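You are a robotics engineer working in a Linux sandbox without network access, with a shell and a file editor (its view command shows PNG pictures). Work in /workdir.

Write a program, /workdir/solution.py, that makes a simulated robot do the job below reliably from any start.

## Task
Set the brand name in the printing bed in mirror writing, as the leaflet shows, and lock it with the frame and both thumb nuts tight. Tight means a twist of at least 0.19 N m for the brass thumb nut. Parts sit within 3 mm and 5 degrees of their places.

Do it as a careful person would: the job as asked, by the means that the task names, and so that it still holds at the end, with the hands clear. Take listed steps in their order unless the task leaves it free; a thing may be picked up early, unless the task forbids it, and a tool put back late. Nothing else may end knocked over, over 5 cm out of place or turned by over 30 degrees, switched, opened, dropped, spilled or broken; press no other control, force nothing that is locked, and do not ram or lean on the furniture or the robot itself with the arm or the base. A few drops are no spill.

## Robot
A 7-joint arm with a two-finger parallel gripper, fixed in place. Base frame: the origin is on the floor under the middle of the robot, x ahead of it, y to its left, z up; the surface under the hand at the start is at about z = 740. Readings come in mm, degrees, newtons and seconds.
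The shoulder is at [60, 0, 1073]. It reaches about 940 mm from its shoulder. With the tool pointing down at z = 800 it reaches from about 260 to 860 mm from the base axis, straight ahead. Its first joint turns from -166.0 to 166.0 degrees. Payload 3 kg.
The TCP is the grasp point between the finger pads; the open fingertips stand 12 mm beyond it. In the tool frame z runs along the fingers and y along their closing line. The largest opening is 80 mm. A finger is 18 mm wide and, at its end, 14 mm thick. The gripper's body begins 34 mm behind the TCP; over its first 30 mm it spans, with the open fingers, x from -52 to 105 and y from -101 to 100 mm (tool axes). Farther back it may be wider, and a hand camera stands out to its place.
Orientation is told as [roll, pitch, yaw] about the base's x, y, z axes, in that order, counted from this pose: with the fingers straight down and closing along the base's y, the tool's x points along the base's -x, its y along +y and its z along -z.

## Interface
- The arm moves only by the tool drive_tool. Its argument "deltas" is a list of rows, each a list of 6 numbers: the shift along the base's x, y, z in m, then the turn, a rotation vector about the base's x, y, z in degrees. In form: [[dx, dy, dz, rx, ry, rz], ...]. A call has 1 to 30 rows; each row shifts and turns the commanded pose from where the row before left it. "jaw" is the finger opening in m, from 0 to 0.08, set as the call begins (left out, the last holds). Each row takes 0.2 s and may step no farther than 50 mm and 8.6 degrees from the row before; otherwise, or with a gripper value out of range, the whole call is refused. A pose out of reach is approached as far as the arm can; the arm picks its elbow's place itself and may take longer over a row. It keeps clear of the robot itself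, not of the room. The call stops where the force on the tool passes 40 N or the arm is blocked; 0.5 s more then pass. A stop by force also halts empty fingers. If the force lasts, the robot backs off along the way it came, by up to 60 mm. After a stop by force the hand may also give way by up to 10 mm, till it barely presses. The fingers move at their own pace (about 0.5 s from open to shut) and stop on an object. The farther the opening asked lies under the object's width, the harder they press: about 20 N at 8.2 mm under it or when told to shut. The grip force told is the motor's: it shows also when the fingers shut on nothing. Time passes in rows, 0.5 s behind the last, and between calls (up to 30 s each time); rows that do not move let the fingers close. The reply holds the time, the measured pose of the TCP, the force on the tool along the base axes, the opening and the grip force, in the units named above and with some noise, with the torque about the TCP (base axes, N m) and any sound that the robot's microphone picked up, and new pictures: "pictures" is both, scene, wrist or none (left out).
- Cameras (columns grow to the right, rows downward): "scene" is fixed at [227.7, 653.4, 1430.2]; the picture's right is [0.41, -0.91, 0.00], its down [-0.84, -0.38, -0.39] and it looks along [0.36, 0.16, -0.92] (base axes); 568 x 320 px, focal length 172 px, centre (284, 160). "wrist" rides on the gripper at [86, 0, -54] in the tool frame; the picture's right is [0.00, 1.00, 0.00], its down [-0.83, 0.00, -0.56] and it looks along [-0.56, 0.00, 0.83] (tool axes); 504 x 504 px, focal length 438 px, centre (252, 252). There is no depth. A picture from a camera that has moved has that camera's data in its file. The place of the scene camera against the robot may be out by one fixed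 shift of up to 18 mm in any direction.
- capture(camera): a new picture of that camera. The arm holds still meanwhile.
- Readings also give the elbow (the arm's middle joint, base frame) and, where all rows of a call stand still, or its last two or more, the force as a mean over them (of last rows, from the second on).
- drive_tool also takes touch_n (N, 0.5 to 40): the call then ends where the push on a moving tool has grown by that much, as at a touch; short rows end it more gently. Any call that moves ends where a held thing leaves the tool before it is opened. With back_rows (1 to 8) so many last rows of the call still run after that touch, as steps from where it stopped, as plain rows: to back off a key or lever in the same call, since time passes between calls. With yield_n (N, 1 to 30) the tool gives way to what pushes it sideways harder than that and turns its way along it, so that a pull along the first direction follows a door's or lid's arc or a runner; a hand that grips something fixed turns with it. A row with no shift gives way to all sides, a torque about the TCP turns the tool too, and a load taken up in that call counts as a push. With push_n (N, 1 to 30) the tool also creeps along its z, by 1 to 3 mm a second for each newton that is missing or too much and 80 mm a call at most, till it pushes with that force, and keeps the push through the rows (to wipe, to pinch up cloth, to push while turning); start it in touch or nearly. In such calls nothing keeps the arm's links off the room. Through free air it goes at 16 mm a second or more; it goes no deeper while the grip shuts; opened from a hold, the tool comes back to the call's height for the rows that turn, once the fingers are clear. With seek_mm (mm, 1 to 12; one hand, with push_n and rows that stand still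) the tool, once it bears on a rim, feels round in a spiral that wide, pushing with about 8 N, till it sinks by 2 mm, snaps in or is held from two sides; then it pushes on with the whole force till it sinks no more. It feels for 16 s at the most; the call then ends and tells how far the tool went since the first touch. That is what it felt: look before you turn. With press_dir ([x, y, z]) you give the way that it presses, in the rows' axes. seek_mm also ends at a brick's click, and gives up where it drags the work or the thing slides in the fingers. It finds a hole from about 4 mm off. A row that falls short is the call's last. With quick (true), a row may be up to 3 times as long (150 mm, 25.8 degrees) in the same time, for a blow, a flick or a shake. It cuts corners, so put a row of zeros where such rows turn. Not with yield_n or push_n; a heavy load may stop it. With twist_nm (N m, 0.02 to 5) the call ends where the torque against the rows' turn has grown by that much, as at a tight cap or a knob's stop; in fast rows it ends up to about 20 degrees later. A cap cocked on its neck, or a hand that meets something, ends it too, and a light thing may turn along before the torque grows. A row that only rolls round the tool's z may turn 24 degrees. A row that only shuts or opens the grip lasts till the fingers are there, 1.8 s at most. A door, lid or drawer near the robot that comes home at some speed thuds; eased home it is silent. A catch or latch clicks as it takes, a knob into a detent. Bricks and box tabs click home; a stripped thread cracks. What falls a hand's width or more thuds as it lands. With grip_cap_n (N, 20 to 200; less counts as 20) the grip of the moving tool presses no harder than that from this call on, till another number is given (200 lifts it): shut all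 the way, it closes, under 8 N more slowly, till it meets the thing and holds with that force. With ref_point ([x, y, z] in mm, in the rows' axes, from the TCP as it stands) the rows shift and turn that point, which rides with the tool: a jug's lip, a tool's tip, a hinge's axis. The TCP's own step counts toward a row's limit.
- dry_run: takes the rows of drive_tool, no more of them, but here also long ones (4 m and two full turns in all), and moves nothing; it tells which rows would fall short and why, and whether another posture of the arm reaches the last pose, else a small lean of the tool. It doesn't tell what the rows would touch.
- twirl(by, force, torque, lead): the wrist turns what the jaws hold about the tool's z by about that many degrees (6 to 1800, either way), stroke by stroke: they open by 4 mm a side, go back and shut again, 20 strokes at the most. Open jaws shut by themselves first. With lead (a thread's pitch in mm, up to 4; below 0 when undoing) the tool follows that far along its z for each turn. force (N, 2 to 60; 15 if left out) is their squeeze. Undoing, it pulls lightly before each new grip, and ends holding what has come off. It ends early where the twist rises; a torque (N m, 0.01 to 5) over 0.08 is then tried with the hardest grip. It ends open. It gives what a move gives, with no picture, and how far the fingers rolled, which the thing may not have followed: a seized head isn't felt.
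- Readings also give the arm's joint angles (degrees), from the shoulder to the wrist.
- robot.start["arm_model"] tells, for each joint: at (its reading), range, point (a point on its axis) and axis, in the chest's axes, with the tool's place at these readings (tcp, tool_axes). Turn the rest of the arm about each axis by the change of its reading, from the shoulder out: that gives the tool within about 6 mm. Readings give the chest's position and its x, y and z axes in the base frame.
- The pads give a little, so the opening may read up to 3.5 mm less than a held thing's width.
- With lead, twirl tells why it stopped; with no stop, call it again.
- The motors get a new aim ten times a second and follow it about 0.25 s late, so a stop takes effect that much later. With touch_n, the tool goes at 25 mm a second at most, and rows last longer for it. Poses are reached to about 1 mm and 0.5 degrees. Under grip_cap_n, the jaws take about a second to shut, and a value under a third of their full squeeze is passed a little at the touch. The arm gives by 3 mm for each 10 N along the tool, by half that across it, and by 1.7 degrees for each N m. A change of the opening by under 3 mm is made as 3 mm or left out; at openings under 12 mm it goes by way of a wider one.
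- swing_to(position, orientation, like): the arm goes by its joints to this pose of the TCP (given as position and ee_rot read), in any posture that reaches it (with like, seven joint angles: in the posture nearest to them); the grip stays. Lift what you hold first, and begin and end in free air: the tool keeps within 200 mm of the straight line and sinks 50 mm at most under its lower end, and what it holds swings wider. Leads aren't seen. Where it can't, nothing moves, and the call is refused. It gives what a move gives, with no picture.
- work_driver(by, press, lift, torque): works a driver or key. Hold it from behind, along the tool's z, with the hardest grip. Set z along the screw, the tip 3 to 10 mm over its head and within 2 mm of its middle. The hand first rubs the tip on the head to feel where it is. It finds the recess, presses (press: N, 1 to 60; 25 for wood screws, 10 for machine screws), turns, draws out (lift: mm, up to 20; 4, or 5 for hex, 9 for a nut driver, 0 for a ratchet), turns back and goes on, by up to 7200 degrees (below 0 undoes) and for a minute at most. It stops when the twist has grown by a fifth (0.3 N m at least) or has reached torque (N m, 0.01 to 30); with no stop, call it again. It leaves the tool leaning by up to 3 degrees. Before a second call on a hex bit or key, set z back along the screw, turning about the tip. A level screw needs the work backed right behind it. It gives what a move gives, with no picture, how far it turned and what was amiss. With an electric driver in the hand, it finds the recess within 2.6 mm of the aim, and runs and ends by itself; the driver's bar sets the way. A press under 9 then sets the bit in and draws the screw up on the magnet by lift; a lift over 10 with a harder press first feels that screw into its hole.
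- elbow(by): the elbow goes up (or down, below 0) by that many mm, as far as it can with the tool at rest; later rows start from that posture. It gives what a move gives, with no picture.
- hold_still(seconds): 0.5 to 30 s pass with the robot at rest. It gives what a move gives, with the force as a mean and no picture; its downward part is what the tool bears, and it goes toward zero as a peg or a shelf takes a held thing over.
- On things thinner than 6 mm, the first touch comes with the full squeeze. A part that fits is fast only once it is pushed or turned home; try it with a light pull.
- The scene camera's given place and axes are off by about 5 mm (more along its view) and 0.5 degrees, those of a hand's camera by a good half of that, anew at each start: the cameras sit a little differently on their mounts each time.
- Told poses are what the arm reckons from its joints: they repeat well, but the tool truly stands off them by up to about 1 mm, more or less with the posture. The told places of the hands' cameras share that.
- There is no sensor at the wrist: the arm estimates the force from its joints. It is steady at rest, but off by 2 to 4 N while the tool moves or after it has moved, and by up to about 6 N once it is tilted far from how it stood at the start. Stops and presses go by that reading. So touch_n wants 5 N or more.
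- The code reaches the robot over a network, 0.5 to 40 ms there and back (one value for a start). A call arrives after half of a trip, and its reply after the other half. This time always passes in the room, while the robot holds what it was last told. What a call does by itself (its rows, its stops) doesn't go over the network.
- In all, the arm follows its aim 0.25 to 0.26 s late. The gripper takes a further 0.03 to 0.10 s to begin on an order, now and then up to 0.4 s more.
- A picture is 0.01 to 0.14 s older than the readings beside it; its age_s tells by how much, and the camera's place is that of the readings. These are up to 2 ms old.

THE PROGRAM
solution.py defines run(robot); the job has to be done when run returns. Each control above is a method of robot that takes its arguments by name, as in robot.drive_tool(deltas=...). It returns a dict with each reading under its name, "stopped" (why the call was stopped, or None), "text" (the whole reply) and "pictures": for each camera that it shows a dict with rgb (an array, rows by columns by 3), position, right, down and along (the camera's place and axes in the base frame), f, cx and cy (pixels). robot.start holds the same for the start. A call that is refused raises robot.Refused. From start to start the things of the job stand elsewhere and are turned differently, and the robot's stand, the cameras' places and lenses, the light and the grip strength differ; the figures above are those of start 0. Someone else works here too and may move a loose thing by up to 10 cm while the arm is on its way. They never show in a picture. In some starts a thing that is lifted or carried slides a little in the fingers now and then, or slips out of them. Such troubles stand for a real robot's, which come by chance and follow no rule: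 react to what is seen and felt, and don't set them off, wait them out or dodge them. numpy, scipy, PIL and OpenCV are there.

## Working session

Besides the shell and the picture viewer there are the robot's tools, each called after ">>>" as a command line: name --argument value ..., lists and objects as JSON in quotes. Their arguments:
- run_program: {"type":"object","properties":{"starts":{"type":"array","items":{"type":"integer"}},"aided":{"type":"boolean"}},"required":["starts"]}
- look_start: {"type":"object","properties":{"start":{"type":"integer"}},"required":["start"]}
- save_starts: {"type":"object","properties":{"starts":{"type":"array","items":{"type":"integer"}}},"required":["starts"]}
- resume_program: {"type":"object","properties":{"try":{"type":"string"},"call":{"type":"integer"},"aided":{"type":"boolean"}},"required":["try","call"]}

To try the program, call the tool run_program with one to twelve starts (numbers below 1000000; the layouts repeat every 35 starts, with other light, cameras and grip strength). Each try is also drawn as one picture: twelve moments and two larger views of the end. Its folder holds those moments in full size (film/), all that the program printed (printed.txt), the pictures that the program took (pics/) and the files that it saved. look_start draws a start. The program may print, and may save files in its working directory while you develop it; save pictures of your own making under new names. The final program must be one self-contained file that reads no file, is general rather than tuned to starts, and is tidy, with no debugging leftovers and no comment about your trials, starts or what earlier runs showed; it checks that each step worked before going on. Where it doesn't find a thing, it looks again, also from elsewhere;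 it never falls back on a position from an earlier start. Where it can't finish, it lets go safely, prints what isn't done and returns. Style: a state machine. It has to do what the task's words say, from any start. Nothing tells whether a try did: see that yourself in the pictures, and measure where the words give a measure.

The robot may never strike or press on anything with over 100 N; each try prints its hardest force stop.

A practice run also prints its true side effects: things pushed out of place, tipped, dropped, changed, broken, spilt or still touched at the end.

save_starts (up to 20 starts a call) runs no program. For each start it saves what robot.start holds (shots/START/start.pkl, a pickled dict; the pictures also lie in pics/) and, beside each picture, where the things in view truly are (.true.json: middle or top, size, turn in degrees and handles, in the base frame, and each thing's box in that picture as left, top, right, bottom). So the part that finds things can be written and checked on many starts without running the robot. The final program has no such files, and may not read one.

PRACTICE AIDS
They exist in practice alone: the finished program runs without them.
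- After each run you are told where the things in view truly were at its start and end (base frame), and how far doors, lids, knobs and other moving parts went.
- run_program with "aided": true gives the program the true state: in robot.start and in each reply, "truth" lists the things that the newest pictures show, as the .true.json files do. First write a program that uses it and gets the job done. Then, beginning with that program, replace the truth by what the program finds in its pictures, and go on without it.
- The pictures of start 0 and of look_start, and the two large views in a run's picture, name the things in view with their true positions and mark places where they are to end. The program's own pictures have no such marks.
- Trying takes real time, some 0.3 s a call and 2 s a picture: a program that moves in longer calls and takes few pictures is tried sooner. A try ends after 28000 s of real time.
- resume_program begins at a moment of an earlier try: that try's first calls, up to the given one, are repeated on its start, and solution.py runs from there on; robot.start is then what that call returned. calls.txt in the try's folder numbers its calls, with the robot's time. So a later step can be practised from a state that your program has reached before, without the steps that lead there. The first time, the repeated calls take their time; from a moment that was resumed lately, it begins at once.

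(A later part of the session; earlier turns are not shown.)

```bash
cd /workdir && cat src/p4_arm.py src/p5_scene.py
```

```text
# ---------------------------------------------------------------------------------------------
# The arm
# ---------------------------------------------------------------------------------------------

class Arm:
    """Drives the hand through poses, and keeps track of the pose that was commanded last."""

    ROWS_PER_CALL = 30
    MOST_BEARING = 115.0        # farther round to the left, the arm meets the robot's body

    def __init__(self, robot):
        self.robot = robot
        self.reading = robot.start
        self.aim = self.hand
        model = robot.start["arm_model"]
        joints, tcp = np.array(model["point"]), np.array(model["tcp"])
        self.shoulder = joints[1] + robot.start["chest position"]
        self.span = norm(joints[3] - joints[1]) + norm(joints[5] - joints[3])
        self.tool_length = abs((tcp - joints[5]) @ model["axis"][6])
        self.wrist_offset = np.sqrt(norm(tcp - joints[5]) ** 2 - self.tool_length ** 2)
        self.roll_middle, self.roll_range = np.mean(model["range"][6]), np.ptp(model["range"][6])

    @property
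    def hand(self):
        return hand_pose(self.reading)

    @property
    def opening(self):
        return self.reading["grip_width"]

    @property
    def empty(self):
        """Whether the fingers have shut on nothing."""
        return self.opening < 5.0

    def bearing(self, point):
        return np.degrees(np.arctan2(point[1] - self.shoulder[1], point[0] - self.shoulder[0]))

    def wrist(self, hand):
        """Where the wrist joint is at this pose, with the elbow up."""
        toward = apply(inv(hand), self.shoulder)[:2]
        return apply(hand, [*(self.wrist_offset * toward / norm(toward)), self.tool_length])

    def spare_reach(self, hand):
        """How much farther the arm could stretch at this pose."""
        return self.span - norm(self.wrist(hand) - self.shoulder)

    def spare_roll(self, hand):
        """How much farther the last joint could turn at this pose, with the elbow up."""
        x, y, _ = -apply(inv(hand), self.shoulder)
        return self.roll_range / 2 - abs(wrap(np.degrees(np.arctan2(y, x)) - self.roll_middle))

    def reaches(self, hand, spare_reach=3.0, spare_roll=12.0):
        return (self.spare_reach(hand) > spare_reach and self.spare_roll(hand) > spare_roll
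                and self.bearing(hand[:3, 3]) < self.MOST_BEARING)

    def line(self, start, goal, step=40.0, turn_step=7.5):
        """Poses from start to goal, turning the way round that the last joint allows."""
        yaws, leans = [], []
        for end in (start, goal):
            middle = self.bearing(end[:3, 3]) - self.roll_middle
            yaws.append(middle + wrap(yaw_of(end) - middle))
            leans.append(pose(yaw=-yaws[-1]) @ end)
        shift, turn, lean = goal[:3, 3] - start[:3, 3], yaws[1] - yaws[0], turn_between(*leans)
        count = int(max(norm(shift) / step, np.hypot(turn, norm(lean)) / turn_step)) + 1
        poses = []
        for share in np.arange(1, count + 1) / count:
            here = pose(yaw=yaws[0] + share * turn) @ nudge([0, 0, 0, *(share * lean)]) @ leans[0]
            here[:3, 3] = start[:3, 3] + share * shift
            poses.append(here)
        return poses

    def follow(self, poses, picture=False, **options):
        """Drives through the poses; gives whether the hand got to the last one unstopped."""
        poses = list(poses)
        if picture:
            poses += poses[-1:]
        while poses:
            batch, poses = poses[:self.ROWS_PER_CALL], poses[self.ROWS_PER_CALL:]
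            way = [self.aim] + batch
            rows = [[*((second[:3, 3] - first[:3, 3]) / 1000), *turn_between(first, second)]
                    for first, second in zip(way, batch)]
            if picture and not poses:
                options["pictures"] = "wrist"
            self.reading = self.robot.drive_tool(deltas=np.array(rows).tolist(), **options)
            miss = step_between(batch[-1], self.hand)
            if self.reading["stopped"] or norm(miss[:3]) > 4.0 or norm(miss[3:]) > 2.5:
                self.aim = self.hand
                return False
            self.aim = batch[-1]
        # The joints stick a little, so the aim is reckoned halfway to where the hand is.
        self.aim = self.aim @ nudge(miss / 2)
        return True

    def move(self, goal, step=40.0, **options):
        return self.follow(self.line(self.aim, goal, step), **options)

    def unwind(self):
        """Swings the elbow back up if it has drifted to one side; the hand has to be high up."""
        angles, bearing = self.reading["joint angles"], self.bearing(self.aim[:3, 3])
        if abs(angles[2]) > 15:
            roll = self.roll_middle + wrap(bearing - yaw_of(self.aim) - self.roll_middle)
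            with contextlib.suppress(self.robot.Refused):
                self.reading = self.robot.swing_to(
                    position=self.reading["position"], orientation=self.reading["ee_rot"],
                    like=[float(bearing), 0.0, 0.0, angles[3], 0.0, angles[5], float(roll)])
                self.aim = self.hand

    def settle(self, goal, point):
        """Corrects the hand's pose until this point of the hand frame is level with its goal."""
        for _ in range(8):
            self.move(goal)
            if (norm((apply(self.hand, point) - apply(goal, point))[:2]) < 0.3
                    and abs(turn_between(self.hand, goal)[2]) < 0.3):
                break

    def feel(self, goal, force=7.0, step=2.0):
        """Moves ever more slowly to the goal; gives whether something was touched on the way."""
        poses = self.line(self.aim, goal, step)
        return not self.follow(poses[1:-6:2] + poses[-6:], touch_n=force)

    def jiggle(self, sway, force):
        """Presses down lightly while the hand sways by this much in x, y and yaw."""
        turns = np.radians(np.arange(0, 721, 45))
        middle = self.aim
        self.follow([middle @ pose(sway[0] * np.sin(turn / 2), sway[1] * np.sin(turn), 0,
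                                   sway[2] * np.sin(1.5 * turn)) for turn in turns], push_n=force)
        self.aim = raised(middle, self.hand[2, 3] - middle[2, 3])

    def set_jaw(self, opening, **options):
        self.follow([self.aim], jaw=opening / 1000, **options)

    def roll(self, by):
        """Turns the hand about its own axis, which the arm does in long rows."""
        turns = np.linspace(0, by, int(abs(by) / 23) + 2)[1:]
        return self.follow([self.aim @ pose(yaw=turn) for turn in turns])

    def roll_to(self, angle):
        """Turns the last joint to this angle from the middle of its range."""
        return self.roll(self.reading["joint angles"][6] - self.roll_middle - angle)

    def stroke(self, end):
        """Screws on what the fingers hold; gives whether they slid, which its knurls betray."""
        self.move(raised(self.aim, -0.7 * THREAD_PITCH))
        self.roll_to(end)
        openings = [self.opening]
        for _ in range(2):
            self.roll(-10)
            openings.append(self.opening)
        return np.ptp(openings) > 0.15

    def twist(self, opening):
        """Grips and screws on a little; gives the torque that goes as the fingers open again."""
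        self.set_jaw(0.0)
        self.roll(-5)
        loaded = self.reading["moment"][2]
        self.set_jaw(opening)
        return loaded - self.reading["moment"][2]


# ---------------------------------------------------------------------------------------------
# What stands on the table, and room for the hand
# ---------------------------------------------------------------------------------------------

HAND_BOXES = [box(46, 101, 34, 100, x=6), box(34, 24, 34, 100, x=-74),
              box(52, 52, 100, 160), box(75, 75, 160, 290)]
WRIST_RADIUS = 65.0
UPRIGHT = 8.0                   # a part that leans less counts as upright


def filled(boxes, spacing=(5.0, 5.0, 10.0)):
    """A grid of points through each of the boxes."""
    grids = [np.meshgrid(*(np.linspace(a, b, int(np.ceil((b - a) / step)) + 1)
                           for a, b, step in zip(low, high, spacing))) for low, high in boxes]
    return np.vstack([np.stack(grid, -1).reshape(-1, 3) for grid in grids])


def gap(boxes, place, points, enough=30.0):
    """The least distance from the points to the boxes at this pose, up to what is enough."""
    local = apply(inv(place), points)
    local = local[((local > np.min(boxes, (0, 1)) - enough)
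                   & (local < np.max(boxes, (0, 1)) + enough)).all(1)]
    return min(norm(np.maximum(np.maximum(low - local, local - high), 0), axis=1).min(initial=enough)
               for low, high in boxes)


def lowest(boxes, place):
    return apply(place, corners(boxes))[:, 2].min()


class Scene:
    """The poses of the known things, and the space that other things may take up."""

    LEVELS = np.arange(4.0, 125.0, 10.0)

    def __init__(self, table):
        self.table = table
        self.bed = self.leaflet = None
        self.loose = {}             # parts, in the base frame
        self.seated = {}            # parts, in the bed's frame
        self.area = np.empty((0, 2))    # points that are known to be on the table
        self.cells = self.votes = None
        self.clutter = np.empty((0, 3))

    def things(self, without=None):
        things = [(BED, self.bed), (LEAFLET, self.leaflet)]
        things += [(SHAPES[name], place) for name, place in self.loose.items() if name != without]
        things += [(SHAPES[name], self.bed @ place) for name, place in self.seated.items()]
        return [(shape, place) for shape, place in things if place is not None]

    def among_seated(self, shape, place=np.eye(4), without=None):
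        """The shape, at this pose in the bed's frame, with the seated parts hiding some of it."""
        return shape.behind([np.sort(apply(inv(place) @ seat, part), axis=0)
                             for name, seat in self.seated.items() if name != without
                             for part in SHAPES[name].boxes])

    def stands(self, place):
        """Whether a part at this pose stands upright on the table."""
        return tilt_of(place) < UPRIGHT and abs(place[2, 3] - self.table) < 2.5

    def stood_up(self, place):
        return pose(*place[:2, 3], self.table, yaw_of(place))

    def settled(self, place):
        """The pose as it was seen, but squarely on the table if it stands there."""
        return self.stood_up(place) if self.stands(place) else place

    def on_bed(self, name):
        """Whether some of this loose part lies in or over the bed."""
        x, y, _ = apply(inv(self.bed) @ self.loose[name], filled(SHAPES[name].boxes)).T
        return ((abs(x) < BED_LENGTH / 2) & (abs(y) < POCKET_WIDTH / 2)).any()

    def take(self, name):
        """Notes that the part is lifted; the table is bare where it stood."""
        place = self.loose.pop(name)
        if self.stands(place):
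            half = SHAPES[name].outline.max(0)[:2] + 18.0
            under = (abs(apply(inv(place), self.cells[0])[..., :2]) < half).all(-1)
            self.votes[0][under & (self.votes[0] <= 0)] = -100

    def seat(self, name):
        self.loose.pop(name, None)
        self.seated[name] = seats_of(name)[0]

    def unseat(self, name):
        self.loose[name] = self.bed @ self.seated.pop(name)

    def known_points(self, without=None):
        return np.vstack([np.empty((0, 3))] + [apply(place, filled(shape.boxes))
                                               for shape, place in self.things(without)])

    def carve(self, views):
        """Narrows down the space of the unknown things by further views."""
        if self.cells is None:
            steps = np.arange(-700.0, 701.0, 5.0)
            grid = np.meshgrid(steps, self.LEVELS, steps, indexing="xy")
            self.cells = self.bed[:3, 3] + np.stack([grid[0], grid[2], grid[1]], -1)
            self.votes = np.zeros(self.cells.shape[:-1])
        feet = np.vstack([apply(place, corners(shape.boxes)) for shape, place in self.things()])
        self.area = np.vstack([self.area, feet[feet[:, 2] < self.table + 10, :2]])
        for view in views:
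            votes = clutter_votes(view, self.things())
            self.votes += [sample(votes, view.project(level), cv2.INTER_NEAREST)
                           for level in self.cells]
        taken = self.votes > 1.2
        for under, over in zip(taken, taken[1:]):
            over &= cv2.dilate(under.astype(np.uint8), np.ones((3, 3))) > 0
        self.clutter = self.cells[taken]

    def seen_bare(self, points):
        """Whether the bare table has been seen at all of these points."""
        rows, columns = np.int32(np.round((points - self.cells[0, 0, 0])[:, :2] / 5.0)).T
        return (self.votes[0][rows, columns] < -50).all()


# ---------------------------------------------------------------------------------------------
# Planning grasps and ways
# ---------------------------------------------------------------------------------------------

# The hand's pose in the part's frame, the width gripped, the opening to come with, how much deeper
# the fingers should get if they can, and whether the part can be set into the bed with this grasp.
Grasp = namedtuple("Grasp", "hand width opening sink sets")

JAW_PLAY = 12.0                 # how much wider than a part the fingers open
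HOVER = 70.0
MOST_TILT = 55.0
PAD = filled([box(FINGER_HALF_WIDTH - 1, 0, 1 - FINGER_TIP, 7)], (2.0, 1.0, 2.0))

# For each part: the height in the bed's frame where it may first catch, the height where the
# hand can let go of it, and how far it is swayed in x, y and yaw to get it down.
ENTRIES = {**dict.fromkeys(BRAND, (BED_TOP, POCKET_FLOOR + 4, (0.3, 1.2, 1.0))),
           "frame": (POCKET_FLOOR + GLYPH_TOP, FRAME_SEAT + 4, (1.0, 1.2, 0.6)),
           **dict.fromkeys(NUTS, (STUD_TOP + 1, NUT_START, (1.5, 1.5, 0.0)))}


def carry_height(shape=None):
    """How high over the table a part is carried; the frame's ends dip if it tips a little."""
    return 74.0 if shape is SHAPES["frame"] else 55.0


def setting_grasps(name):
    """The grasps from straight above that can set a part into the bed, each with its cost."""
    def grasp(hand, width, sink=0):
        return Grasp(hand, width, width + JAW_PLAY, sink, True)

    if name in BRAND:
        aside = max(0.0, FINGER_HALF_WIDTH + 2.5 - WIDTH[name] / 2)
        for flip, yaw in itertools.product((0, 180) if name in SYMMETRIC else (0,), (180, 0)):
            yield grasp(pose(yaw=flip) @ pose(-aside, 0, 27, yaw), BODY_LENGTH), 0 if yaw else 4
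    elif name in NUTS:
        for yaw in range(0, 360, 20):
            yield grasp(pose(0, 0, FINGER_TIP + 2, yaw), 2 * NUT_RADIUS), 0
    else:
        for yaw, x in itertools.product((0, 180), (-16, -28, 0, 14)):
            yield grasp(pose(yaw=yaw) @ pose(x, 0, FINGER_TIP + 1), FRAME_WIDTH, 4), abs(x + 16) / 5


def pinches(faces, heights):
    """Hand poses all round the closing line, with the width met and the share of pad on it.

    Each pair of faces is told by its half breadth, bottom, top and width; the widest comes first.
    """
    for pitch, height, back in itertools.product(np.arange(0, 360, 7.5), heights, (3, 7, 12, 17)):
        hand = pose(z=height, pitch=pitch) @ pose(z=back)
        x, _, z = apply(hand, PAD).T
        for half, bottom, top, width in faces:
            inside = np.min([half - abs(x), z - bottom, top - z], 0)
            if inside.max() > -2.5:
                if (inside > 0).mean() >= 0.2:
                    yield hand, width, (inside > 0).mean()
                break


def moving_grasps(name):
    """The grasps from any side that serve to move or to turn a part, each with its cost."""
    if name == "frame":
        plate = (FRAME_LENGTH - WINDOW_LENGTH) / 2
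        for yaw, side, pitch in itertools.product((90, 270), (-1, 1), range(-40, 41, 10)):
            tips = pose(side * (FRAME_LENGTH - plate) / 2, 0, 1, yaw, pitch)
            hand = tips @ pose(z=FINGER_TIP + FINGER_HALF_WIDTH * abs(np.tan(np.radians(pitch))))
            yield Grasp(hand, plate, plate + JAW_PLAY, 7, False), 20 + abs(pitch) / 4
        return
    if name in NUTS:
        sides = [(range(0, 360, 15), [(6, NUT_COLLAR, NUT_HEIGHT, 2 * NUT_RADIUS)], (6, 9))]
    else:
        half = WIDTH[name] / 2
        sides = [((0, 180), [(half, 0, FOOT_TOP, FOOT_LENGTH), (half, 0, BODY_TOP, BODY_LENGTH)],
                  (6, 21, 25)), ((90, 270), [(BODY_LENGTH / 2, 0, BODY_TOP, 2 * half)], (10, 20))]
    for yaws, faces, heights in sides:
        for hand, width, share in pinches(faces, heights):
            # A block far away is taken askew if need be; it turns straight as the fingers shut.
            askews = (0, -12, 12, -24, 24) if name in BRAND and 20 < tilt_of(hand) < 50 else (0,)
            for yaw, askew in itertools.product(yaws, askews):
                opening = width + JAW_PLAY + 0.75 * abs(askew)
                yield (Grasp(pose(yaw=yaw + askew) @ hand, width, opening, 0, False),
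                       20 + 20 * max(0.0, 0.6 - share) + abs(askew) / 2)


def squared(hand):
    """The hand's pose in a part's frame once the shut fingers have turned the part straight."""
    return pose(yaw=45 - (np.degrees(np.arctan2(hand[1, 1], hand[0, 1])) + 45) % 90) @ hand


def over_table(hand, opening, table):
    """Whether the fingers and the hand's body are clear of the table."""
    return (tilt_of(hand) <= MOST_TILT and lowest(finger_boxes(opening), hand) > table - 1.0
            and lowest(HAND_BOXES, hand) > table + 3.0)


def landing(name, held, opening):
    """The held part's pose on a table at height 0, as near to upright as the hand allows."""
    axis = np.cross(inv(held)[:3, 2], [0, 0, 1]) + [1e-6, 0, 0]
    for lean in np.arange(max(0.0, tilt_of(held) - MOST_TILT), 180.0, 2.0):
        place = nudge([0, 0, 0, *(lean * axis / norm(axis))])
        place[2, 3] = -apply(place, SHAPES[name].outline)[:, 2].min()
        if over_table(place @ inv(held), opening, 0.0):
            return place
    return np.eye(4)


def seats_of(name):
    """The poses in the bed's frame that a part may end in."""
    if name in BRAND:
        index = BRAND.index(name)
        spare = POCKET_LENGTH - sum(WIDTH.values())
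        x = (POCKET_LENGTH / 2 - sum(WIDTH[letter] for letter in BRAND[:index]) - WIDTH[name] / 2
             - spare * (0.2 + 0.075 * index))
        return [pose(x, 0, POCKET_FLOOR, yaw) for yaw in ((0, 180) if name in SYMMETRIC else (0,))]
    if name in NUTS:
        x = STUD_X if name == NUTS[0] else -STUD_X
        return [pose(x, 0, NUT_SEAT, yaw) for yaw in range(0, 360, 20)]
    return [pose(0, 0, FRAME_SEAT, yaw) for yaw in (0, 180)]


class Planner:
    def __init__(self, arm, scene):
        self.arm, self.scene = arm, scene
        self.tried = []             # poses to take or to put down a part; none is tried thrice

    def room(self, hand, points):
        """The room that the hand's body and the wrist have at this pose."""
        wrist = self.arm.wrist(hand)
        return min(gap(HAND_BOXES, hand, points), wrist[2] - self.scene.table - WRIST_RADIUS,
                   norm(points - wrist, axis=1).min(initial=1000) - WRIST_RADIUS)

    def feasible(self, hand, spare_reach=3.0):
        """Whether the arm gets there; leaning sideways, the last joint needs more to spare."""
        sideways = abs(hand[:3, 2] @ pose(yaw=self.arm.bearing(hand[:3, 3]))[:3, 1])
        return (self.arm.reaches(hand, spare_reach, 12 + 100 * max(0.0, sideways - 0.3))
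                and sum(apart(hand, other) < 12 and norm(step_between(hand, other)) < 12
                        for other in self.tried) < 2)

    def seat_for(self, name, held):
        """The seat that the part can be set into, held like this, or None; best mid-range."""
        if name in NUTS and (norm(held[:2, 3]) > 2.0 or tilt_of(held) > 3.0):
            return None
        # The fingers mustn't stand out over the letter before.
        most_aside = WIDTH[name] / 2 - FINGER_HALF_WIDTH + 1 if name in BRAND[1:] else np.inf
        seats = [seat for seat in seats_of(name)
                 if (seat @ inv(held))[0, 3] - seat[0, 3] < most_aside
                 and self.arm.reaches(self.scene.bed @ seat @ inv(held), spare_roll=20)]
        return max(seats, default=None,
                   key=lambda seat: self.arm.spare_roll(self.scene.bed @ seat @ inv(held)))

    def best_grasp(self, name, place, grasps):
        """The best of these grasps for the part at this pose, and its cost; or None."""
        scene, options = self.scene, []
        for grasp, cost in grasps:
            hand = place @ grasp.hand
            if (over_table(hand, grasp.opening, scene.table) and abs(hand[2, 1]) < 0.5
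                    and self.feasible(hand)
                    and (not grasp.sets or self.seat_for(name, inv(grasp.hand)) is not None)):
                cost += tilt_of(hand) / 4 + max(0.0, 15 - self.arm.spare_reach(hand))
                cost += norm(turn_between(self.arm.aim, hand)) / 100
                cost += 2 * max(0.0, scene.table + 2 - lowest(finger_boxes(grasp.opening), hand))
                options.append((cost, len(options), grasp))
        best, least, known = None, 250.0, scene.known_points(without=name)
        for cost, _, grasp in sorted(options):
            if cost < least and not grasp.sets:
                cost += max(0.0, tilt_of(landing(name, inv(grasp.hand), grasp.opening)) - 6)
            hands = [place @ grasp.hand @ pose(z=back) for back in (0, HOVER / 2)]
            for points, weight in ((known, 1.0), (scene.clutter, 0.4)):
                if cost < least:
                    body = min(self.room(hand, points) for hand in hands)
                    fingers = min(gap(finger_boxes(grasp.opening), hand, points) for hand in hands)
                    cost += weight * (300 * max(0.0, 1 - body / 10) ** 2
                                      + 60 * max(0.0, 1 - fingers / 4) ** 2)
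            if cost < least:
                best, least = grasp, cost
        return best, least

    def free_place(self, name, held, opening):
        """A pose on the bare table for the held part, where it can be taken afresh; or None."""
        scene, shape = self.scene, SHAPES[name]
        points = np.vstack([scene.known_points(without=name), scene.clutter])
        area = cv2.convexHull(scene.area.astype(np.float32))
        lean, now = landing(name, held, opening), self.arm.aim @ held
        spots = [scene.bed @ pose(x, y, 0, yaw) for x in range(-400, 401, 20)
                 for y in range(-240, 241, 20) for yaw in range(0, 360, 20)]
        spots.sort(key=lambda spot: apart(spot, now) + 0.5 * norm(turn_between(now, spot @ lean)))
        low, high = apply(lean, shape.outline).min(0), apply(lean, shape.outline).max(0)
        for margin in (25.0, 12.0, 4.0):
            ground = filled([[(*low[:2] - margin, 0), (*high[:2] + margin, 0)]])
            middle = np.clip(corners([np.array([low, high])]), -50, 50)
            for spot in spots:
                hand = spot @ lean @ inv(held)
                if (scene.seen_bare(apply(spot, ground))
                        and all(cv2.pointPolygonTest(area, point, False) >= 0
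                                for point in apply(spot, middle)[:, :2])
                        and self.feasible(hand, 10) and self.arm.reaches(raised(spot, 25), 30, -90)
                        and gap(shape.boxes, spot @ lean, points) > margin
                        and all(self.room(hand @ pose(z=back), points) > 10 for back in (0, HOVER))
                        and gap(finger_boxes(opening), hand, points) > 8
                        and self.best_grasp(name, spot, setting_grasps(name))[1] < 10):
                    return spot @ lean
        return None

    def way(self, goal, opening, load):
        """Poses up, across at the least clear height, and down; load is (shape, pose in hand)."""
        arm, scene = self.arm, self.scene
        points = np.vstack([scene.known_points(), scene.clutter])
        fingers = finger_boxes(opening)

        def clear(hand):
            bulks = [(fingers, hand, carry_height())]
            bulks += [(shape.boxes, hand @ held, carry_height(shape)) for shape, held in load]
            return (arm.spare_reach(hand) > 2 and lowest(HAND_BOXES, hand) > scene.table + 40
                    and self.room(hand, points) > 12
                    and all(lowest(boxes, place) > scene.table + height - 5
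                            and gap(boxes, place, points) > 5 for boxes, place, height in bulks))

        def drawn_in(hand, by):
            return nudge([*(-by * pose(yaw=arm.bearing(hand[:3, 3]))[:3, 0]), 0, 0, 0]) @ hand

        for lift, inward in sorted(itertools.product(range(0, 300, 15), (0, 60, 130)),
                                   key=lambda each: each[0] + each[1] / 2):
            height = min(arm.aim[2, 3], goal[2, 3]) + lift
            first, last = (raised(end, max(0.0, height - end[2, 3])) for end in (arm.aim, goal))
            stops = [first, drawn_in(first, inward), drawn_in(last, inward), last]
            across = [hand for leg in zip(stops, stops[1:]) for hand in arm.line(*leg, 20, 7.5)]
            if all(clear(hand) for hand in across):
                stops = [arm.aim, *stops, goal]
                return [hand for leg in zip(stops, stops[1:])
                        for hand in arm.line(*leg, 25.0 if load else 40.0)]
        return None
```

```bash
cd /workdir && cat src/p6_job.py
```

```text
# ---------------------------------------------------------------------------------------------
# The job
# ---------------------------------------------------------------------------------------------

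TABLE_HEIGHT = 740.0            # roughly; it is felt once the bed is found
FULL_OPENING = 80.0
TIGHT = 0.19                    # N m
NUT_GRIP = 30.0                 # N; with it the fingers slide at well over that twist
NUT_STROKES = 18
STEPS = (*BRAND, "frame", *NUTS)
TRIES_PER_STEP = 16


class State(enum.Enum):
    FIND_BED = enum.auto()
    FIND_LEAFLET = enum.auto()
    CALIBRATE = enum.auto()
    SURVEY = enum.auto()
    CHOOSE = enum.auto()
    LOCATE = enum.auto()
    SEARCH = enum.auto()
    PICK = enum.auto()
    SHIFT = enum.auto()
    SET = enum.auto()
    TIGHTEN = enum.auto()
    INSPECT = enum.auto()
    RECOVER = enum.auto()
    GIVE_UP = enum.auto()
    WITHDRAW = enum.auto()
    DONE = enum.auto()


class Setback(Exception):
    """A step didn't go as planned; it may be tried again."""


class Job:
    """The state machine. Each state is the method of its name, which gives the next state."""

    def __init__(self, robot):
        self.robot = robot
        self.arm = Arm(robot)
        self.camera = Camera(robot.start)
        self.scene = Scene(TABLE_HEIGHT)
        self.planner = Planner(self.arm, self.scene)
        self.calibrated = False
        self.part = None            # the name of the part being worked on
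        self.grasp = None
        self.held = None            # its pose in the hand frame, while it is held
        self.tries = Counter()
        self.searched = []          # points where it was sought in vain
        self.tight = set()
        self.trouble = None

    def run(self, state=State.FIND_BED):
        while state is not State.DONE:
            try:
                state = getattr(self, state.name.lower())()
            except (Setback, self.robot.Refused) as setback:
                self.trouble = str(setback)
                state = State.DONE if state in (State.GIVE_UP, State.WITHDRAW) else State.RECOVER

    def open_steps(self):
        return [name for name in STEPS
                if name not in self.scene.seated or name in NUTS and name not in self.tight]

    # Moving and looking

    def view(self):
        held = None if self.held is None else apply(self.held, corners(SHAPES[self.part].boxes))
        return View(self.arm.reading, self.camera, held)

    def travel(self, goal, **options):
        load = [] if self.held is None else [(SHAPES[self.part], self.held)]
        way = self.planner.way(goal, self.arm.opening, load)
        if way is None:
            raise Setback("there is no clear way for the hand")
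        if not self.arm.follow(way, **options):
            raise Setback("the arm was stopped on its way")

    def look_at(self, target, distance, yaws, pitches=(20, 10, 0, -10, -20, -30)):
        """A view of the target from the first of these attitudes that has room, or None."""
        points = np.vstack([self.scene.known_points(), self.scene.clutter])
        for pitch, yaw in itertools.product(pitches, yaws):
            hand = pose(yaw=yaw, pitch=pitch)
            hand[:3, 3] = target - apply(hand @ self.camera.mount, [0, -0.05 * distance, distance])
            if (self.arm.reaches(hand, 10, 20) and self.planner.room(hand, points) > 25
                    and gap(finger_boxes(FULL_OPENING), hand, points) > 25
                    and norm(hand[:2, 3] - self.arm.shoulder[:2]) > 240):
                self.travel(hand, picture=True, jaw=FULL_OPENING / 1000)
                return self.view()
        return None

    def views_round(self, place, distance):
        """Views of this place from up to four sides, each taken when it is asked for."""
        target = place[:3, 3] + [0, 0, 15]
        for turn in (0, 155, 80, -70):
            view = self.look_at(target, distance, [self.arm.bearing(target) + turn],
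                                (10, 20, 0, -10, -20))
            if view:
                yield view

    def observe(self, views):
        """Notes the frame and the standing parts that the views show; gives their names."""
        scene, fits = self.scene, {}
        blocks = [found for view in views for found in find_blocks(view, scene.table)]
        for letter, found in sorted(blocks, key=lambda each: each[1].matched):
            if letter not in scene.seated and found.matched > 0.65:
                fits[letter] = found.pose
        nuts = [found for view in views for found in find_nuts(view, scene.table)]
        for found in sorted(nuts, key=lambda each: -each.matched):
            free = [nut for nut in NUTS if nut not in scene.seated and nut not in fits]
            taken = [fits.get(nut) for nut in NUTS if nut in fits]
            taken += [scene.bed @ scene.seated[nut] for nut in NUTS if nut in scene.seated]
            if free and all(apart(found.pose, other) > 20 for other in taken):
                fits[min(free, key=lambda nut: apart(scene.loose[nut], found.pose)
                         if nut in scene.loose else 20)] = found.pose
        if "frame" not in scene.seated and (self.part == "frame" or "frame" not in scene.loose):
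            found = None
            if "frame" in scene.loose:
                found = fit(views, SHAPES["frame"], scene.loose["frame"], (3, 3, 3, 3, 1, 1))
            for height in (15, 45):
                if found is None or found.matched < 0.6:
                    found = find_frame(views, scene.table + height)
            if found is not None and found.matched > 0.6 and found.shown > 0.4:
                fits["frame"] = scene.settled(found.pose)
        scene.loose.update(fits)
        return set(fits)

    def observe_anyhow(self, views, near, reach, searched=()):
        """Notes the part where it doesn't stand on the table; gives whether it was found."""
        name, scene = self.part, self.scene
        scene.loose.pop(name, None)
        if name != "frame":
            finder = Silhouettes(views, SHAPES[name], scene.things(), scene.table)
            place = finder.find(near, reach, searched)
            if place is not None:
                scene.loose[name] = scene.settled(place)
        return name in scene.loose

    def refit_bed(self, view):
        """The bed's pose as it is seen from close by, where the arm's own errors cancel."""
        scene = self.scene
        found = fit([view], scene.among_seated(BED), scene.bed, (1.5, 1.5, 0.1, 0, 0, 0.2))
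        if found.matched < 0.4 and found.shown > 0.1:
            raise Setback("the bed isn't where it was")
        return found.pose

    def refit_held(self, view):
        """Sees how the part lies in the fingers, where it may have slid or swung."""
        shape, spread = SHAPES[self.part], (3, 0.5, 3, 1, 5, 1)
        found = fit_held(view, shape, self.held, spread)
        if found.matched < 0.5:
            guesses = [pose(x, 0, z, 0, pitch) @ self.held for x, z, pitch
                       in itertools.product((-5, 0, 5), (0, -5, -10), (-20, -10, 0, 10, 20))]
            found = max((fit_held(view, shape, guess, spread) for guess in guesses),
                        key=lambda each: each.matched)
        if found.matched < 0.4:
            raise Setback(f"the part '{self.part}' isn't seen in the hand")
        self.held = found.pose

    def seen_seated(self, views, name):
        """The part's pose in the bed's frame if the views show it in its seat, else None."""
        scene, seat = self.scene, seats_of(name)[0]
        if name in NUTS:
            fits = [fit(views, NUT, scene.bed @ pose(*seat[:2, 3], z), (0.3, 0.3, 2, 0, 0, 0))
                    for z in (NUT_SEAT, NUT_START)]
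            found, within = max(fits, key=lambda each: each.matched), (1.5, 1.5, 8.0, 1, 1, 1)
        elif name in BRAND:
            found = fit(views, FACES[name], scene.bed @ seat, (2, 2, 2, 0, 0, 2))
            within = (2.4, 2.0, 1.8, 1, 1, 4.0)
        elif any(looks_framed(view, scene.bed) for view in views):
            found = fit(views, scene.among_seated(SHAPES[name], seat, without=name),
                        scene.bed @ seat, (2, 2, 2, 2, 0.5, 0.5))
            within = (2.4, 2.0, 1.8, 4.0, 1.0, 2.0)
        else:
            return None
        place = inv(scene.bed) @ found.pose
        seated = found.matched > 0.55 and (abs(step_between(seat, place)) < within).all()
        return place if seated else None

    # Gripping

    def plan_grasp(self):
        """Chooses the grasp for the part as it lies; gives its cost."""
        name, scene = self.part, self.scene
        grasps = list(moving_grasps(name))
        if name == "frame" or tilt_of(scene.loose[name]) < UPRIGHT:
            grasps += setting_grasps(name)
        self.grasp, cost = self.planner.best_grasp(name, scene.loose[name], grasps)
        return cost

    def holds(self):
        return self.grasp.width - 5.0 < self.arm.opening < self.grasp.opening - JAW_PLAY + 2.5

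    def lift(self, **options):
        """Raises the held part to the height at which it is carried."""
        arm, shape = self.arm, SHAPES[self.part]
        bottom = lowest(shape.boxes, arm.aim @ self.held) - self.scene.table
        rise = max(carry_height(shape) + 2 - bottom, 20.0)
        return arm.move(raised(arm.aim, rise), step=15.0, **options)

    def let_go(self):
        """Opens the fingers and draws them out."""
        self.held = None
        self.arm.set_jaw(self.grasp.opening)
        self.arm.feel(self.arm.aim @ pose(z=12), 10.0)
        self.arm.move(self.arm.aim @ pose(z=HOVER - 12), step=20.0)

    # States

    def find_bed(self):
        """Looks round from high up, to both sides of where the hand is."""
        arm, scene = self.arm, self.scene
        arm.move(raised(arm.aim, max(0.0, scene.table + 350 - arm.aim[2, 3])))
        first = arm.bearing(arm.aim[:3, 3])
        bearings = sorted(first + np.arange(-105, 106, 35),
                          key=lambda bearing: abs(bearing - first) + abs(bearing) / 10)
        for radius, bearing in itertools.product((560, 720, 420), bearings):
            target = apply(pose(*arm.shoulder[:2], scene.table, bearing), [radius, 0, 0])
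            view = self.look_at(target, 470, [bearing], (10, 0, -10))
            bed = view and find_bed(view, scene.table, scene.among_seated(BED))
            if bed is not None:
                scene.bed = bed
                arm.unwind()
                return State.INSPECT if self.calibrated else State.FIND_LEAFLET
        raise Setback("the printing bed wasn't found")

    def find_leaflet(self):
        """Finds the leaflet that stands behind the bed, so as to keep clear of it."""
        scene = self.scene
        for distance, x in itertools.product((520, 430), (0, 120, -120)):
            view = self.look_at(apply(scene.bed, [x, 260, 80]), distance, [yaw_of(scene.bed) + 90],
                                (-10, -20))
            scene.leaflet = view and find_leaflet(view, scene.bed)
            if scene.leaflet is not None:
                break
        return State.CALIBRATE

    def calibrate(self):
        """Finds the camera's mount from views of the bed, and feels the bed's height."""
        scene, arm = self.scene, self.arm
        views = [self.look_at(apply(scene.bed, [0, 0, BED_TOP]), 330, [yaw_of(scene.bed) + turn],
                              (10, 0, -10)) for turn in (20, 100, 180)]
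        views = [view for view in views if view]
        found = calibrate(views, scene.bed, 4.0) if views else None
        if found is None or found.matched < 0.5:
            raise Setback("the views of the bed don't agree")
        scene.bed = found.pose
        on_top = scene.bed @ pose(POCKET_LENGTH / 2 + 16, 0, BED_TOP + FINGER_TIP, 180)
        self.travel(raised(on_top, 45), jaw=0.0)
        if arm.feel(raised(on_top, 10)) or not arm.feel(raised(on_top, -10), 5.0, step=0.7):
            raise Setback("the bed's top wasn't felt where it was seen")
        scene.table = scene.bed[2, 3] = arm.hand[2, 3] - FINGER_TIP - BED_TOP
        for x in (60, -100):
            self.travel(scene.bed @ pose(x, 0, 100, 180))
            arm.set_jaw(FULL_OPENING, picture=True)
            views.append(self.view())
        found = calibrate(views, scene.bed, 0.0)
        if found.matched < 0.5:
            raise Setback("the views of the bed don't agree")
        scene.bed, self.calibrated = found.pose, True
        return State.SURVEY

    def survey(self):
        """Looks over the table round the bed, along two rows and from two sides."""
        views = []
        for y, xs, turn in ((110, range(300, -501, -160), 155), (-70, range(-500, 301, 160), 0)):
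            for x in xs:
                target = apply(self.scene.bed, [x, y, 15])
                views.append(self.look_at(target, 400, [self.arm.bearing(target) + turn]))
        views = [view for view in views if view]
        if self.part not in self.observe(views) and self.part is not None:
            self.observe_anyhow(views, apply(self.scene.bed, [-100, 0, 0]), 560, self.searched)
        self.scene.carve(views)
        return State.CHOOSE

    def choose(self):
        """Takes up the first step that isn't done; for a letter, the frame must be off the bed."""
        scene = self.scene
        if not self.open_steps():
            return State.WITHDRAW
        name = self.open_steps()[0]
        if name in BRAND and "frame" in scene.seated:
            scene.unseat("frame")
        if name in BRAND and "frame" in scene.loose and scene.on_bed("frame"):
            name = "frame"
        self.part = name
        self.tries[name] += 1
        if self.tries[name] > TRIES_PER_STEP:
            return State.GIVE_UP
        if name in scene.seated:
            return State.TIGHTEN
        if name not in scene.loose:
            self.tries[name] += 2
            self.trouble = f"the part '{name}' wasn't found"
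            return State.SURVEY
        return State.LOCATE if scene.stands(scene.loose[name]) else State.SEARCH

    def locate(self):
        """Looks at the part, from further sides while it isn't seen or is hard to get at."""
        name, scene, seen = self.part, self.scene, False
        for view in self.views_round(scene.loose[name], 380 if name == "frame" else 280):
            seen |= name in self.observe([view])
            if seen:
                scene.carve([view])
                if self.plan_grasp() < 30:
                    break
        return State.PICK if seen else State.SEARCH

    def search(self):
        """Looks from all sides for a part that may have fallen, and may lie anyhow."""
        name, scene = self.part, self.scene
        near = scene.loose[name][:3, 3]
        views = list(self.views_round(scene.loose[name], 380 if name == "frame" else 340))
        seen = name in self.observe(views) and fit(
            views, SHAPES[name], scene.loose[name], (1, 1, 0.1, 0, 0, 1)).matched > 0.5
        if not seen and not self.observe_anyhow(views, near, 180):
            self.searched.append(near)
            return State.CHOOSE
        self.searched.clear()
        scene.carve(views)
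        if seen and scene.stands(scene.loose[name]):
            return State.INSPECT
        self.plan_grasp()
        return State.PICK

    def pick(self):
        """Comes down on the part by feel, grips and lifts it."""
        name, scene, arm, grasp = self.part, self.scene, self.arm, self.grasp
        if grasp is None:
            raise Setback(f"the part '{name}' can't be reached")
        place = scene.loose[name]
        self.planner.tried.append(place @ grasp.hand)
        self.travel(place @ grasp.hand @ pose(z=HOVER), picture=True, jaw=grasp.opening / 1000)
        if grasp.sets or name == "frame" or scene.stands(place):
            spread = np.array([2, 2, 1, 1, 0.3, 0.5] if name == "frame" else [2, 2, 1, 1, 1, 2.0])
            if scene.stands(place):
                spread[2:5] = 0.1, 0, 0
            place, matched, _ = fit([self.view()], SHAPES[name], place, spread)
            if matched < 0.5:
                raise Setback(f"the part '{name}' isn't where it was")
        hand = place @ grasp.hand
        arm.move(hand @ pose(z=HOVER - 10))
        arm.feel(hand @ pose(z=-grasp.sink), 7.0)
        if step_between(hand, arm.hand)[2] > 2.5:
            raise Setback(f"the hand met something over the part '{name}'")
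        arm.set_jaw(0.0)
        if not self.holds():
            raise Setback(f"the part '{name}' wasn't gripped")
        x, _, z, _, pitch, _ = step_between(arm.hand, hand)
        self.held = pose(x, 0, z, 0, pitch) @ inv(squared(grasp.hand))
        sets = grasp.sets and not scene.on_bed(name)
        scene.take(name)
        if not self.lift(picture=sets):
            raise Setback(f"the part '{name}' wasn't lifted")
        if not sets:
            return State.SHIFT
        self.refit_held(self.view())
        return State.SET

    def shift(self):
        """Puts the part down, as upright as may be, where it can be taken afresh."""
        name, scene, arm = self.part, self.scene, self.arm
        place = self.planner.free_place(name, self.held, self.grasp.opening)
        if place is None:
            raise Setback(f"there is no free place for the part '{name}'")
        hand = place @ inv(self.held)
        self.planner.tried.append(hand)
        self.travel(raised(hand, carry_height(SHAPES[name])))
        arm.feel(raised(hand, -6), 7.0)
        if arm.empty or arm.hand[2, 3] > hand[2, 3] + 9:
            raise Setback(f"the part '{name}' wasn't put down")
        scene.loose[name] = scene.stood_up(place)
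        self.let_go()
        return State.INSPECT

    def set(self):
        """Lowers the part into its seat by feel, swaying it where it catches."""
        name, scene, arm = self.part, self.scene, self.arm
        seat = self.planner.seat_for(name, self.held)
        if seat is None:
            return State.SHIFT
        mouth, home, sway = ENTRIES[name]
        last_in_row = name in BRAND[1:] and STEPS[STEPS.index(name) + 1] not in scene.seated
        aside = pose(x=-3.0 if last_in_row else 0.0)
        over_seat = raised(scene.bed @ aside @ seat, carry_height(SHAPES[name]) - seat[2, 3])
        self.travel(over_seat @ inv(self.held), picture=True)
        view = self.view()
        self.refit_held(view)
        if self.planner.seat_for(name, self.held) is None:
            return State.SHIFT
        bed = scene.bed if name == "frame" else self.refit_bed(view)
        hand = bed @ seat @ inv(self.held)
        clearance = mouth + 2 - seat[2, 3]
        arm.feel(raised(bed @ aside @ seat, clearance) @ inv(self.held))
        arm.settle(raised(hand, clearance), self.held[:3, 3])
        for attempt in range(4):
            if attempt:
                arm.jiggle(sway, 6.0)
            arm.feel(raised(arm.aim, hand[2, 3] - 3 - arm.aim[2, 3]))
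            short = (arm.hand @ self.held)[2, 3] - scene.table - home
            if short < 1.8 or not self.holds():
                break
        if short >= 1.8 or name in NUTS and short < -3.0 or not self.holds():
            raise Setback(f"the part '{name}' didn't go into its seat")
        scene.seat(name)
        if name in NUTS:
            self.tight.discard(name)
            return State.TIGHTEN
        self.let_go()
        return State.INSPECT

    def tighten(self):
        """Screws the nut down until the fingers slide on it, and measures the twist it stands."""
        name, scene, arm = self.part, self.scene, self.arm
        opening = 2 * NUT_RADIUS + JAW_PLAY
        self.grasp = Grasp(pose(z=FINGER_TIP + 4), 2 * NUT_RADIUS, opening, 0, True)
        grip = scene.bed @ self.planner.seat_for(name, inv(self.grasp.hand)) @ self.grasp.hand
        if self.held is None:
            self.travel(raised(grip, HOVER), jaw=opening / 1000)
            if arm.feel(grip):
                raise Setback(f"the hand met something over the {name}")
        self.held, self.trouble = None, f"the {name} didn't get tight"
        slides = []
        for _ in range(NUT_STROKES):
            arm.set_jaw(0.0, grip_cap_n=NUT_GRIP)
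            if not self.holds():
                break
            slides.append(arm.stroke(end=110))
            arm.set_jaw(opening)
            arm.roll_to(-130)
            arm.move(pose(*grip[:3, 3], yaw_of(arm.aim)))
            if sum(slides[-4:]) >= 3 and max(arm.twist(opening) for _ in range(12)) >= TIGHT:
                self.tight.add(name)
                break
        self.let_go()
        return State.INSPECT

    def inspect(self):
        """Looks at what has been set from two sides or more; what is amiss is an open step again.

        Once a nut is on, the parts under it stay as they were seen.
        """
        scene, views = self.scene, []
        amiss = [nut for nut in NUTS if nut in scene.seated] or list(scene.seated)
        for turn in (90, 170, 20, 130):
            view = self.look_at(apply(scene.bed, [0, 0, BED_TOP]), 330, [yaw_of(scene.bed) + turn],
                                (5, 15, -10, -20))
            if view is None:
                continue
            bed = fit([view], scene.among_seated(BED), scene.bed, (2, 2, 0.1, 0, 0, 1))
            if bed.matched < 0.5:
                return State.FIND_BED
            if not views:
                scene.bed = bed.pose
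                self.arm.unwind()
            view.hand = scene.bed @ inv(bed.pose) @ view.hand
            views.append(view)
            for name in amiss.copy() if len(views) > 1 else ():
                place = self.seen_seated(views, name)
                if place is not None:
                    amiss.remove(name)
                    if name in NUTS and place[2, 3] > NUT_SEAT + 1.5:
                        self.tight.discard(name)
            if not amiss:
                break
        scene.carve(views)
        for name in amiss:
            self.trouble = f"the part '{name}' isn't in its seat"
            scene.unseat(name)
        return State.CHOOSE

    def recover(self):
        """Gets the hand clear after a setback, and sees what it still holds."""
        name, scene, arm = self.part, self.scene, self.arm
        self.tries[name] += 1
        if self.tries[name] > TRIES_PER_STEP:
            return State.GIVE_UP
        arm.follow([arm.aim] * 2)
        if self.held is not None and arm.empty:
            scene.loose[name], self.held = scene.stood_up(arm.hand @ self.held), None
            if apart(scene.loose[name], scene.bed @ seats_of(name)[0]) < 10:
                scene.seat(name)    # it may have fallen into place, which the inspection will tell
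        if self.held is not None:
            self.lift(touch_n=15.0)
            again = self.grasp.sets and self.holds() and self.tries[name] % 3 == 2
            return State.SET if again else State.SHIFT
        arm.set_jaw(min(FULL_OPENING, arm.opening + JAW_PLAY))
        arm.feel(arm.aim @ pose(z=max(0.0, scene.table + 90 - arm.aim[2, 3])), 15.0)
        if not self.calibrated:
            return State.FIND_BED
        return State.SEARCH if name in scene.loose else State.INSPECT

    def give_up(self):
        """Sets down what is held, and tells what isn't done."""
        print(f"Not done: {', '.join(self.open_steps())}. Last trouble: {self.trouble}.")
        if self.held is not None:
            drop = lowest(SHAPES[self.part].boxes, self.arm.hand @ self.held) - self.scene.table
            self.arm.feel(raised(self.arm.aim, -drop - 5))
            self.let_go()
        return State.WITHDRAW

    def withdraw(self):
        self.arm.move(raised(self.arm.aim, max(0.0, self.scene.table + 220 - self.arm.aim[2, 3])))
        return State.DONE


def run(robot):
    Job(robot).run()
```

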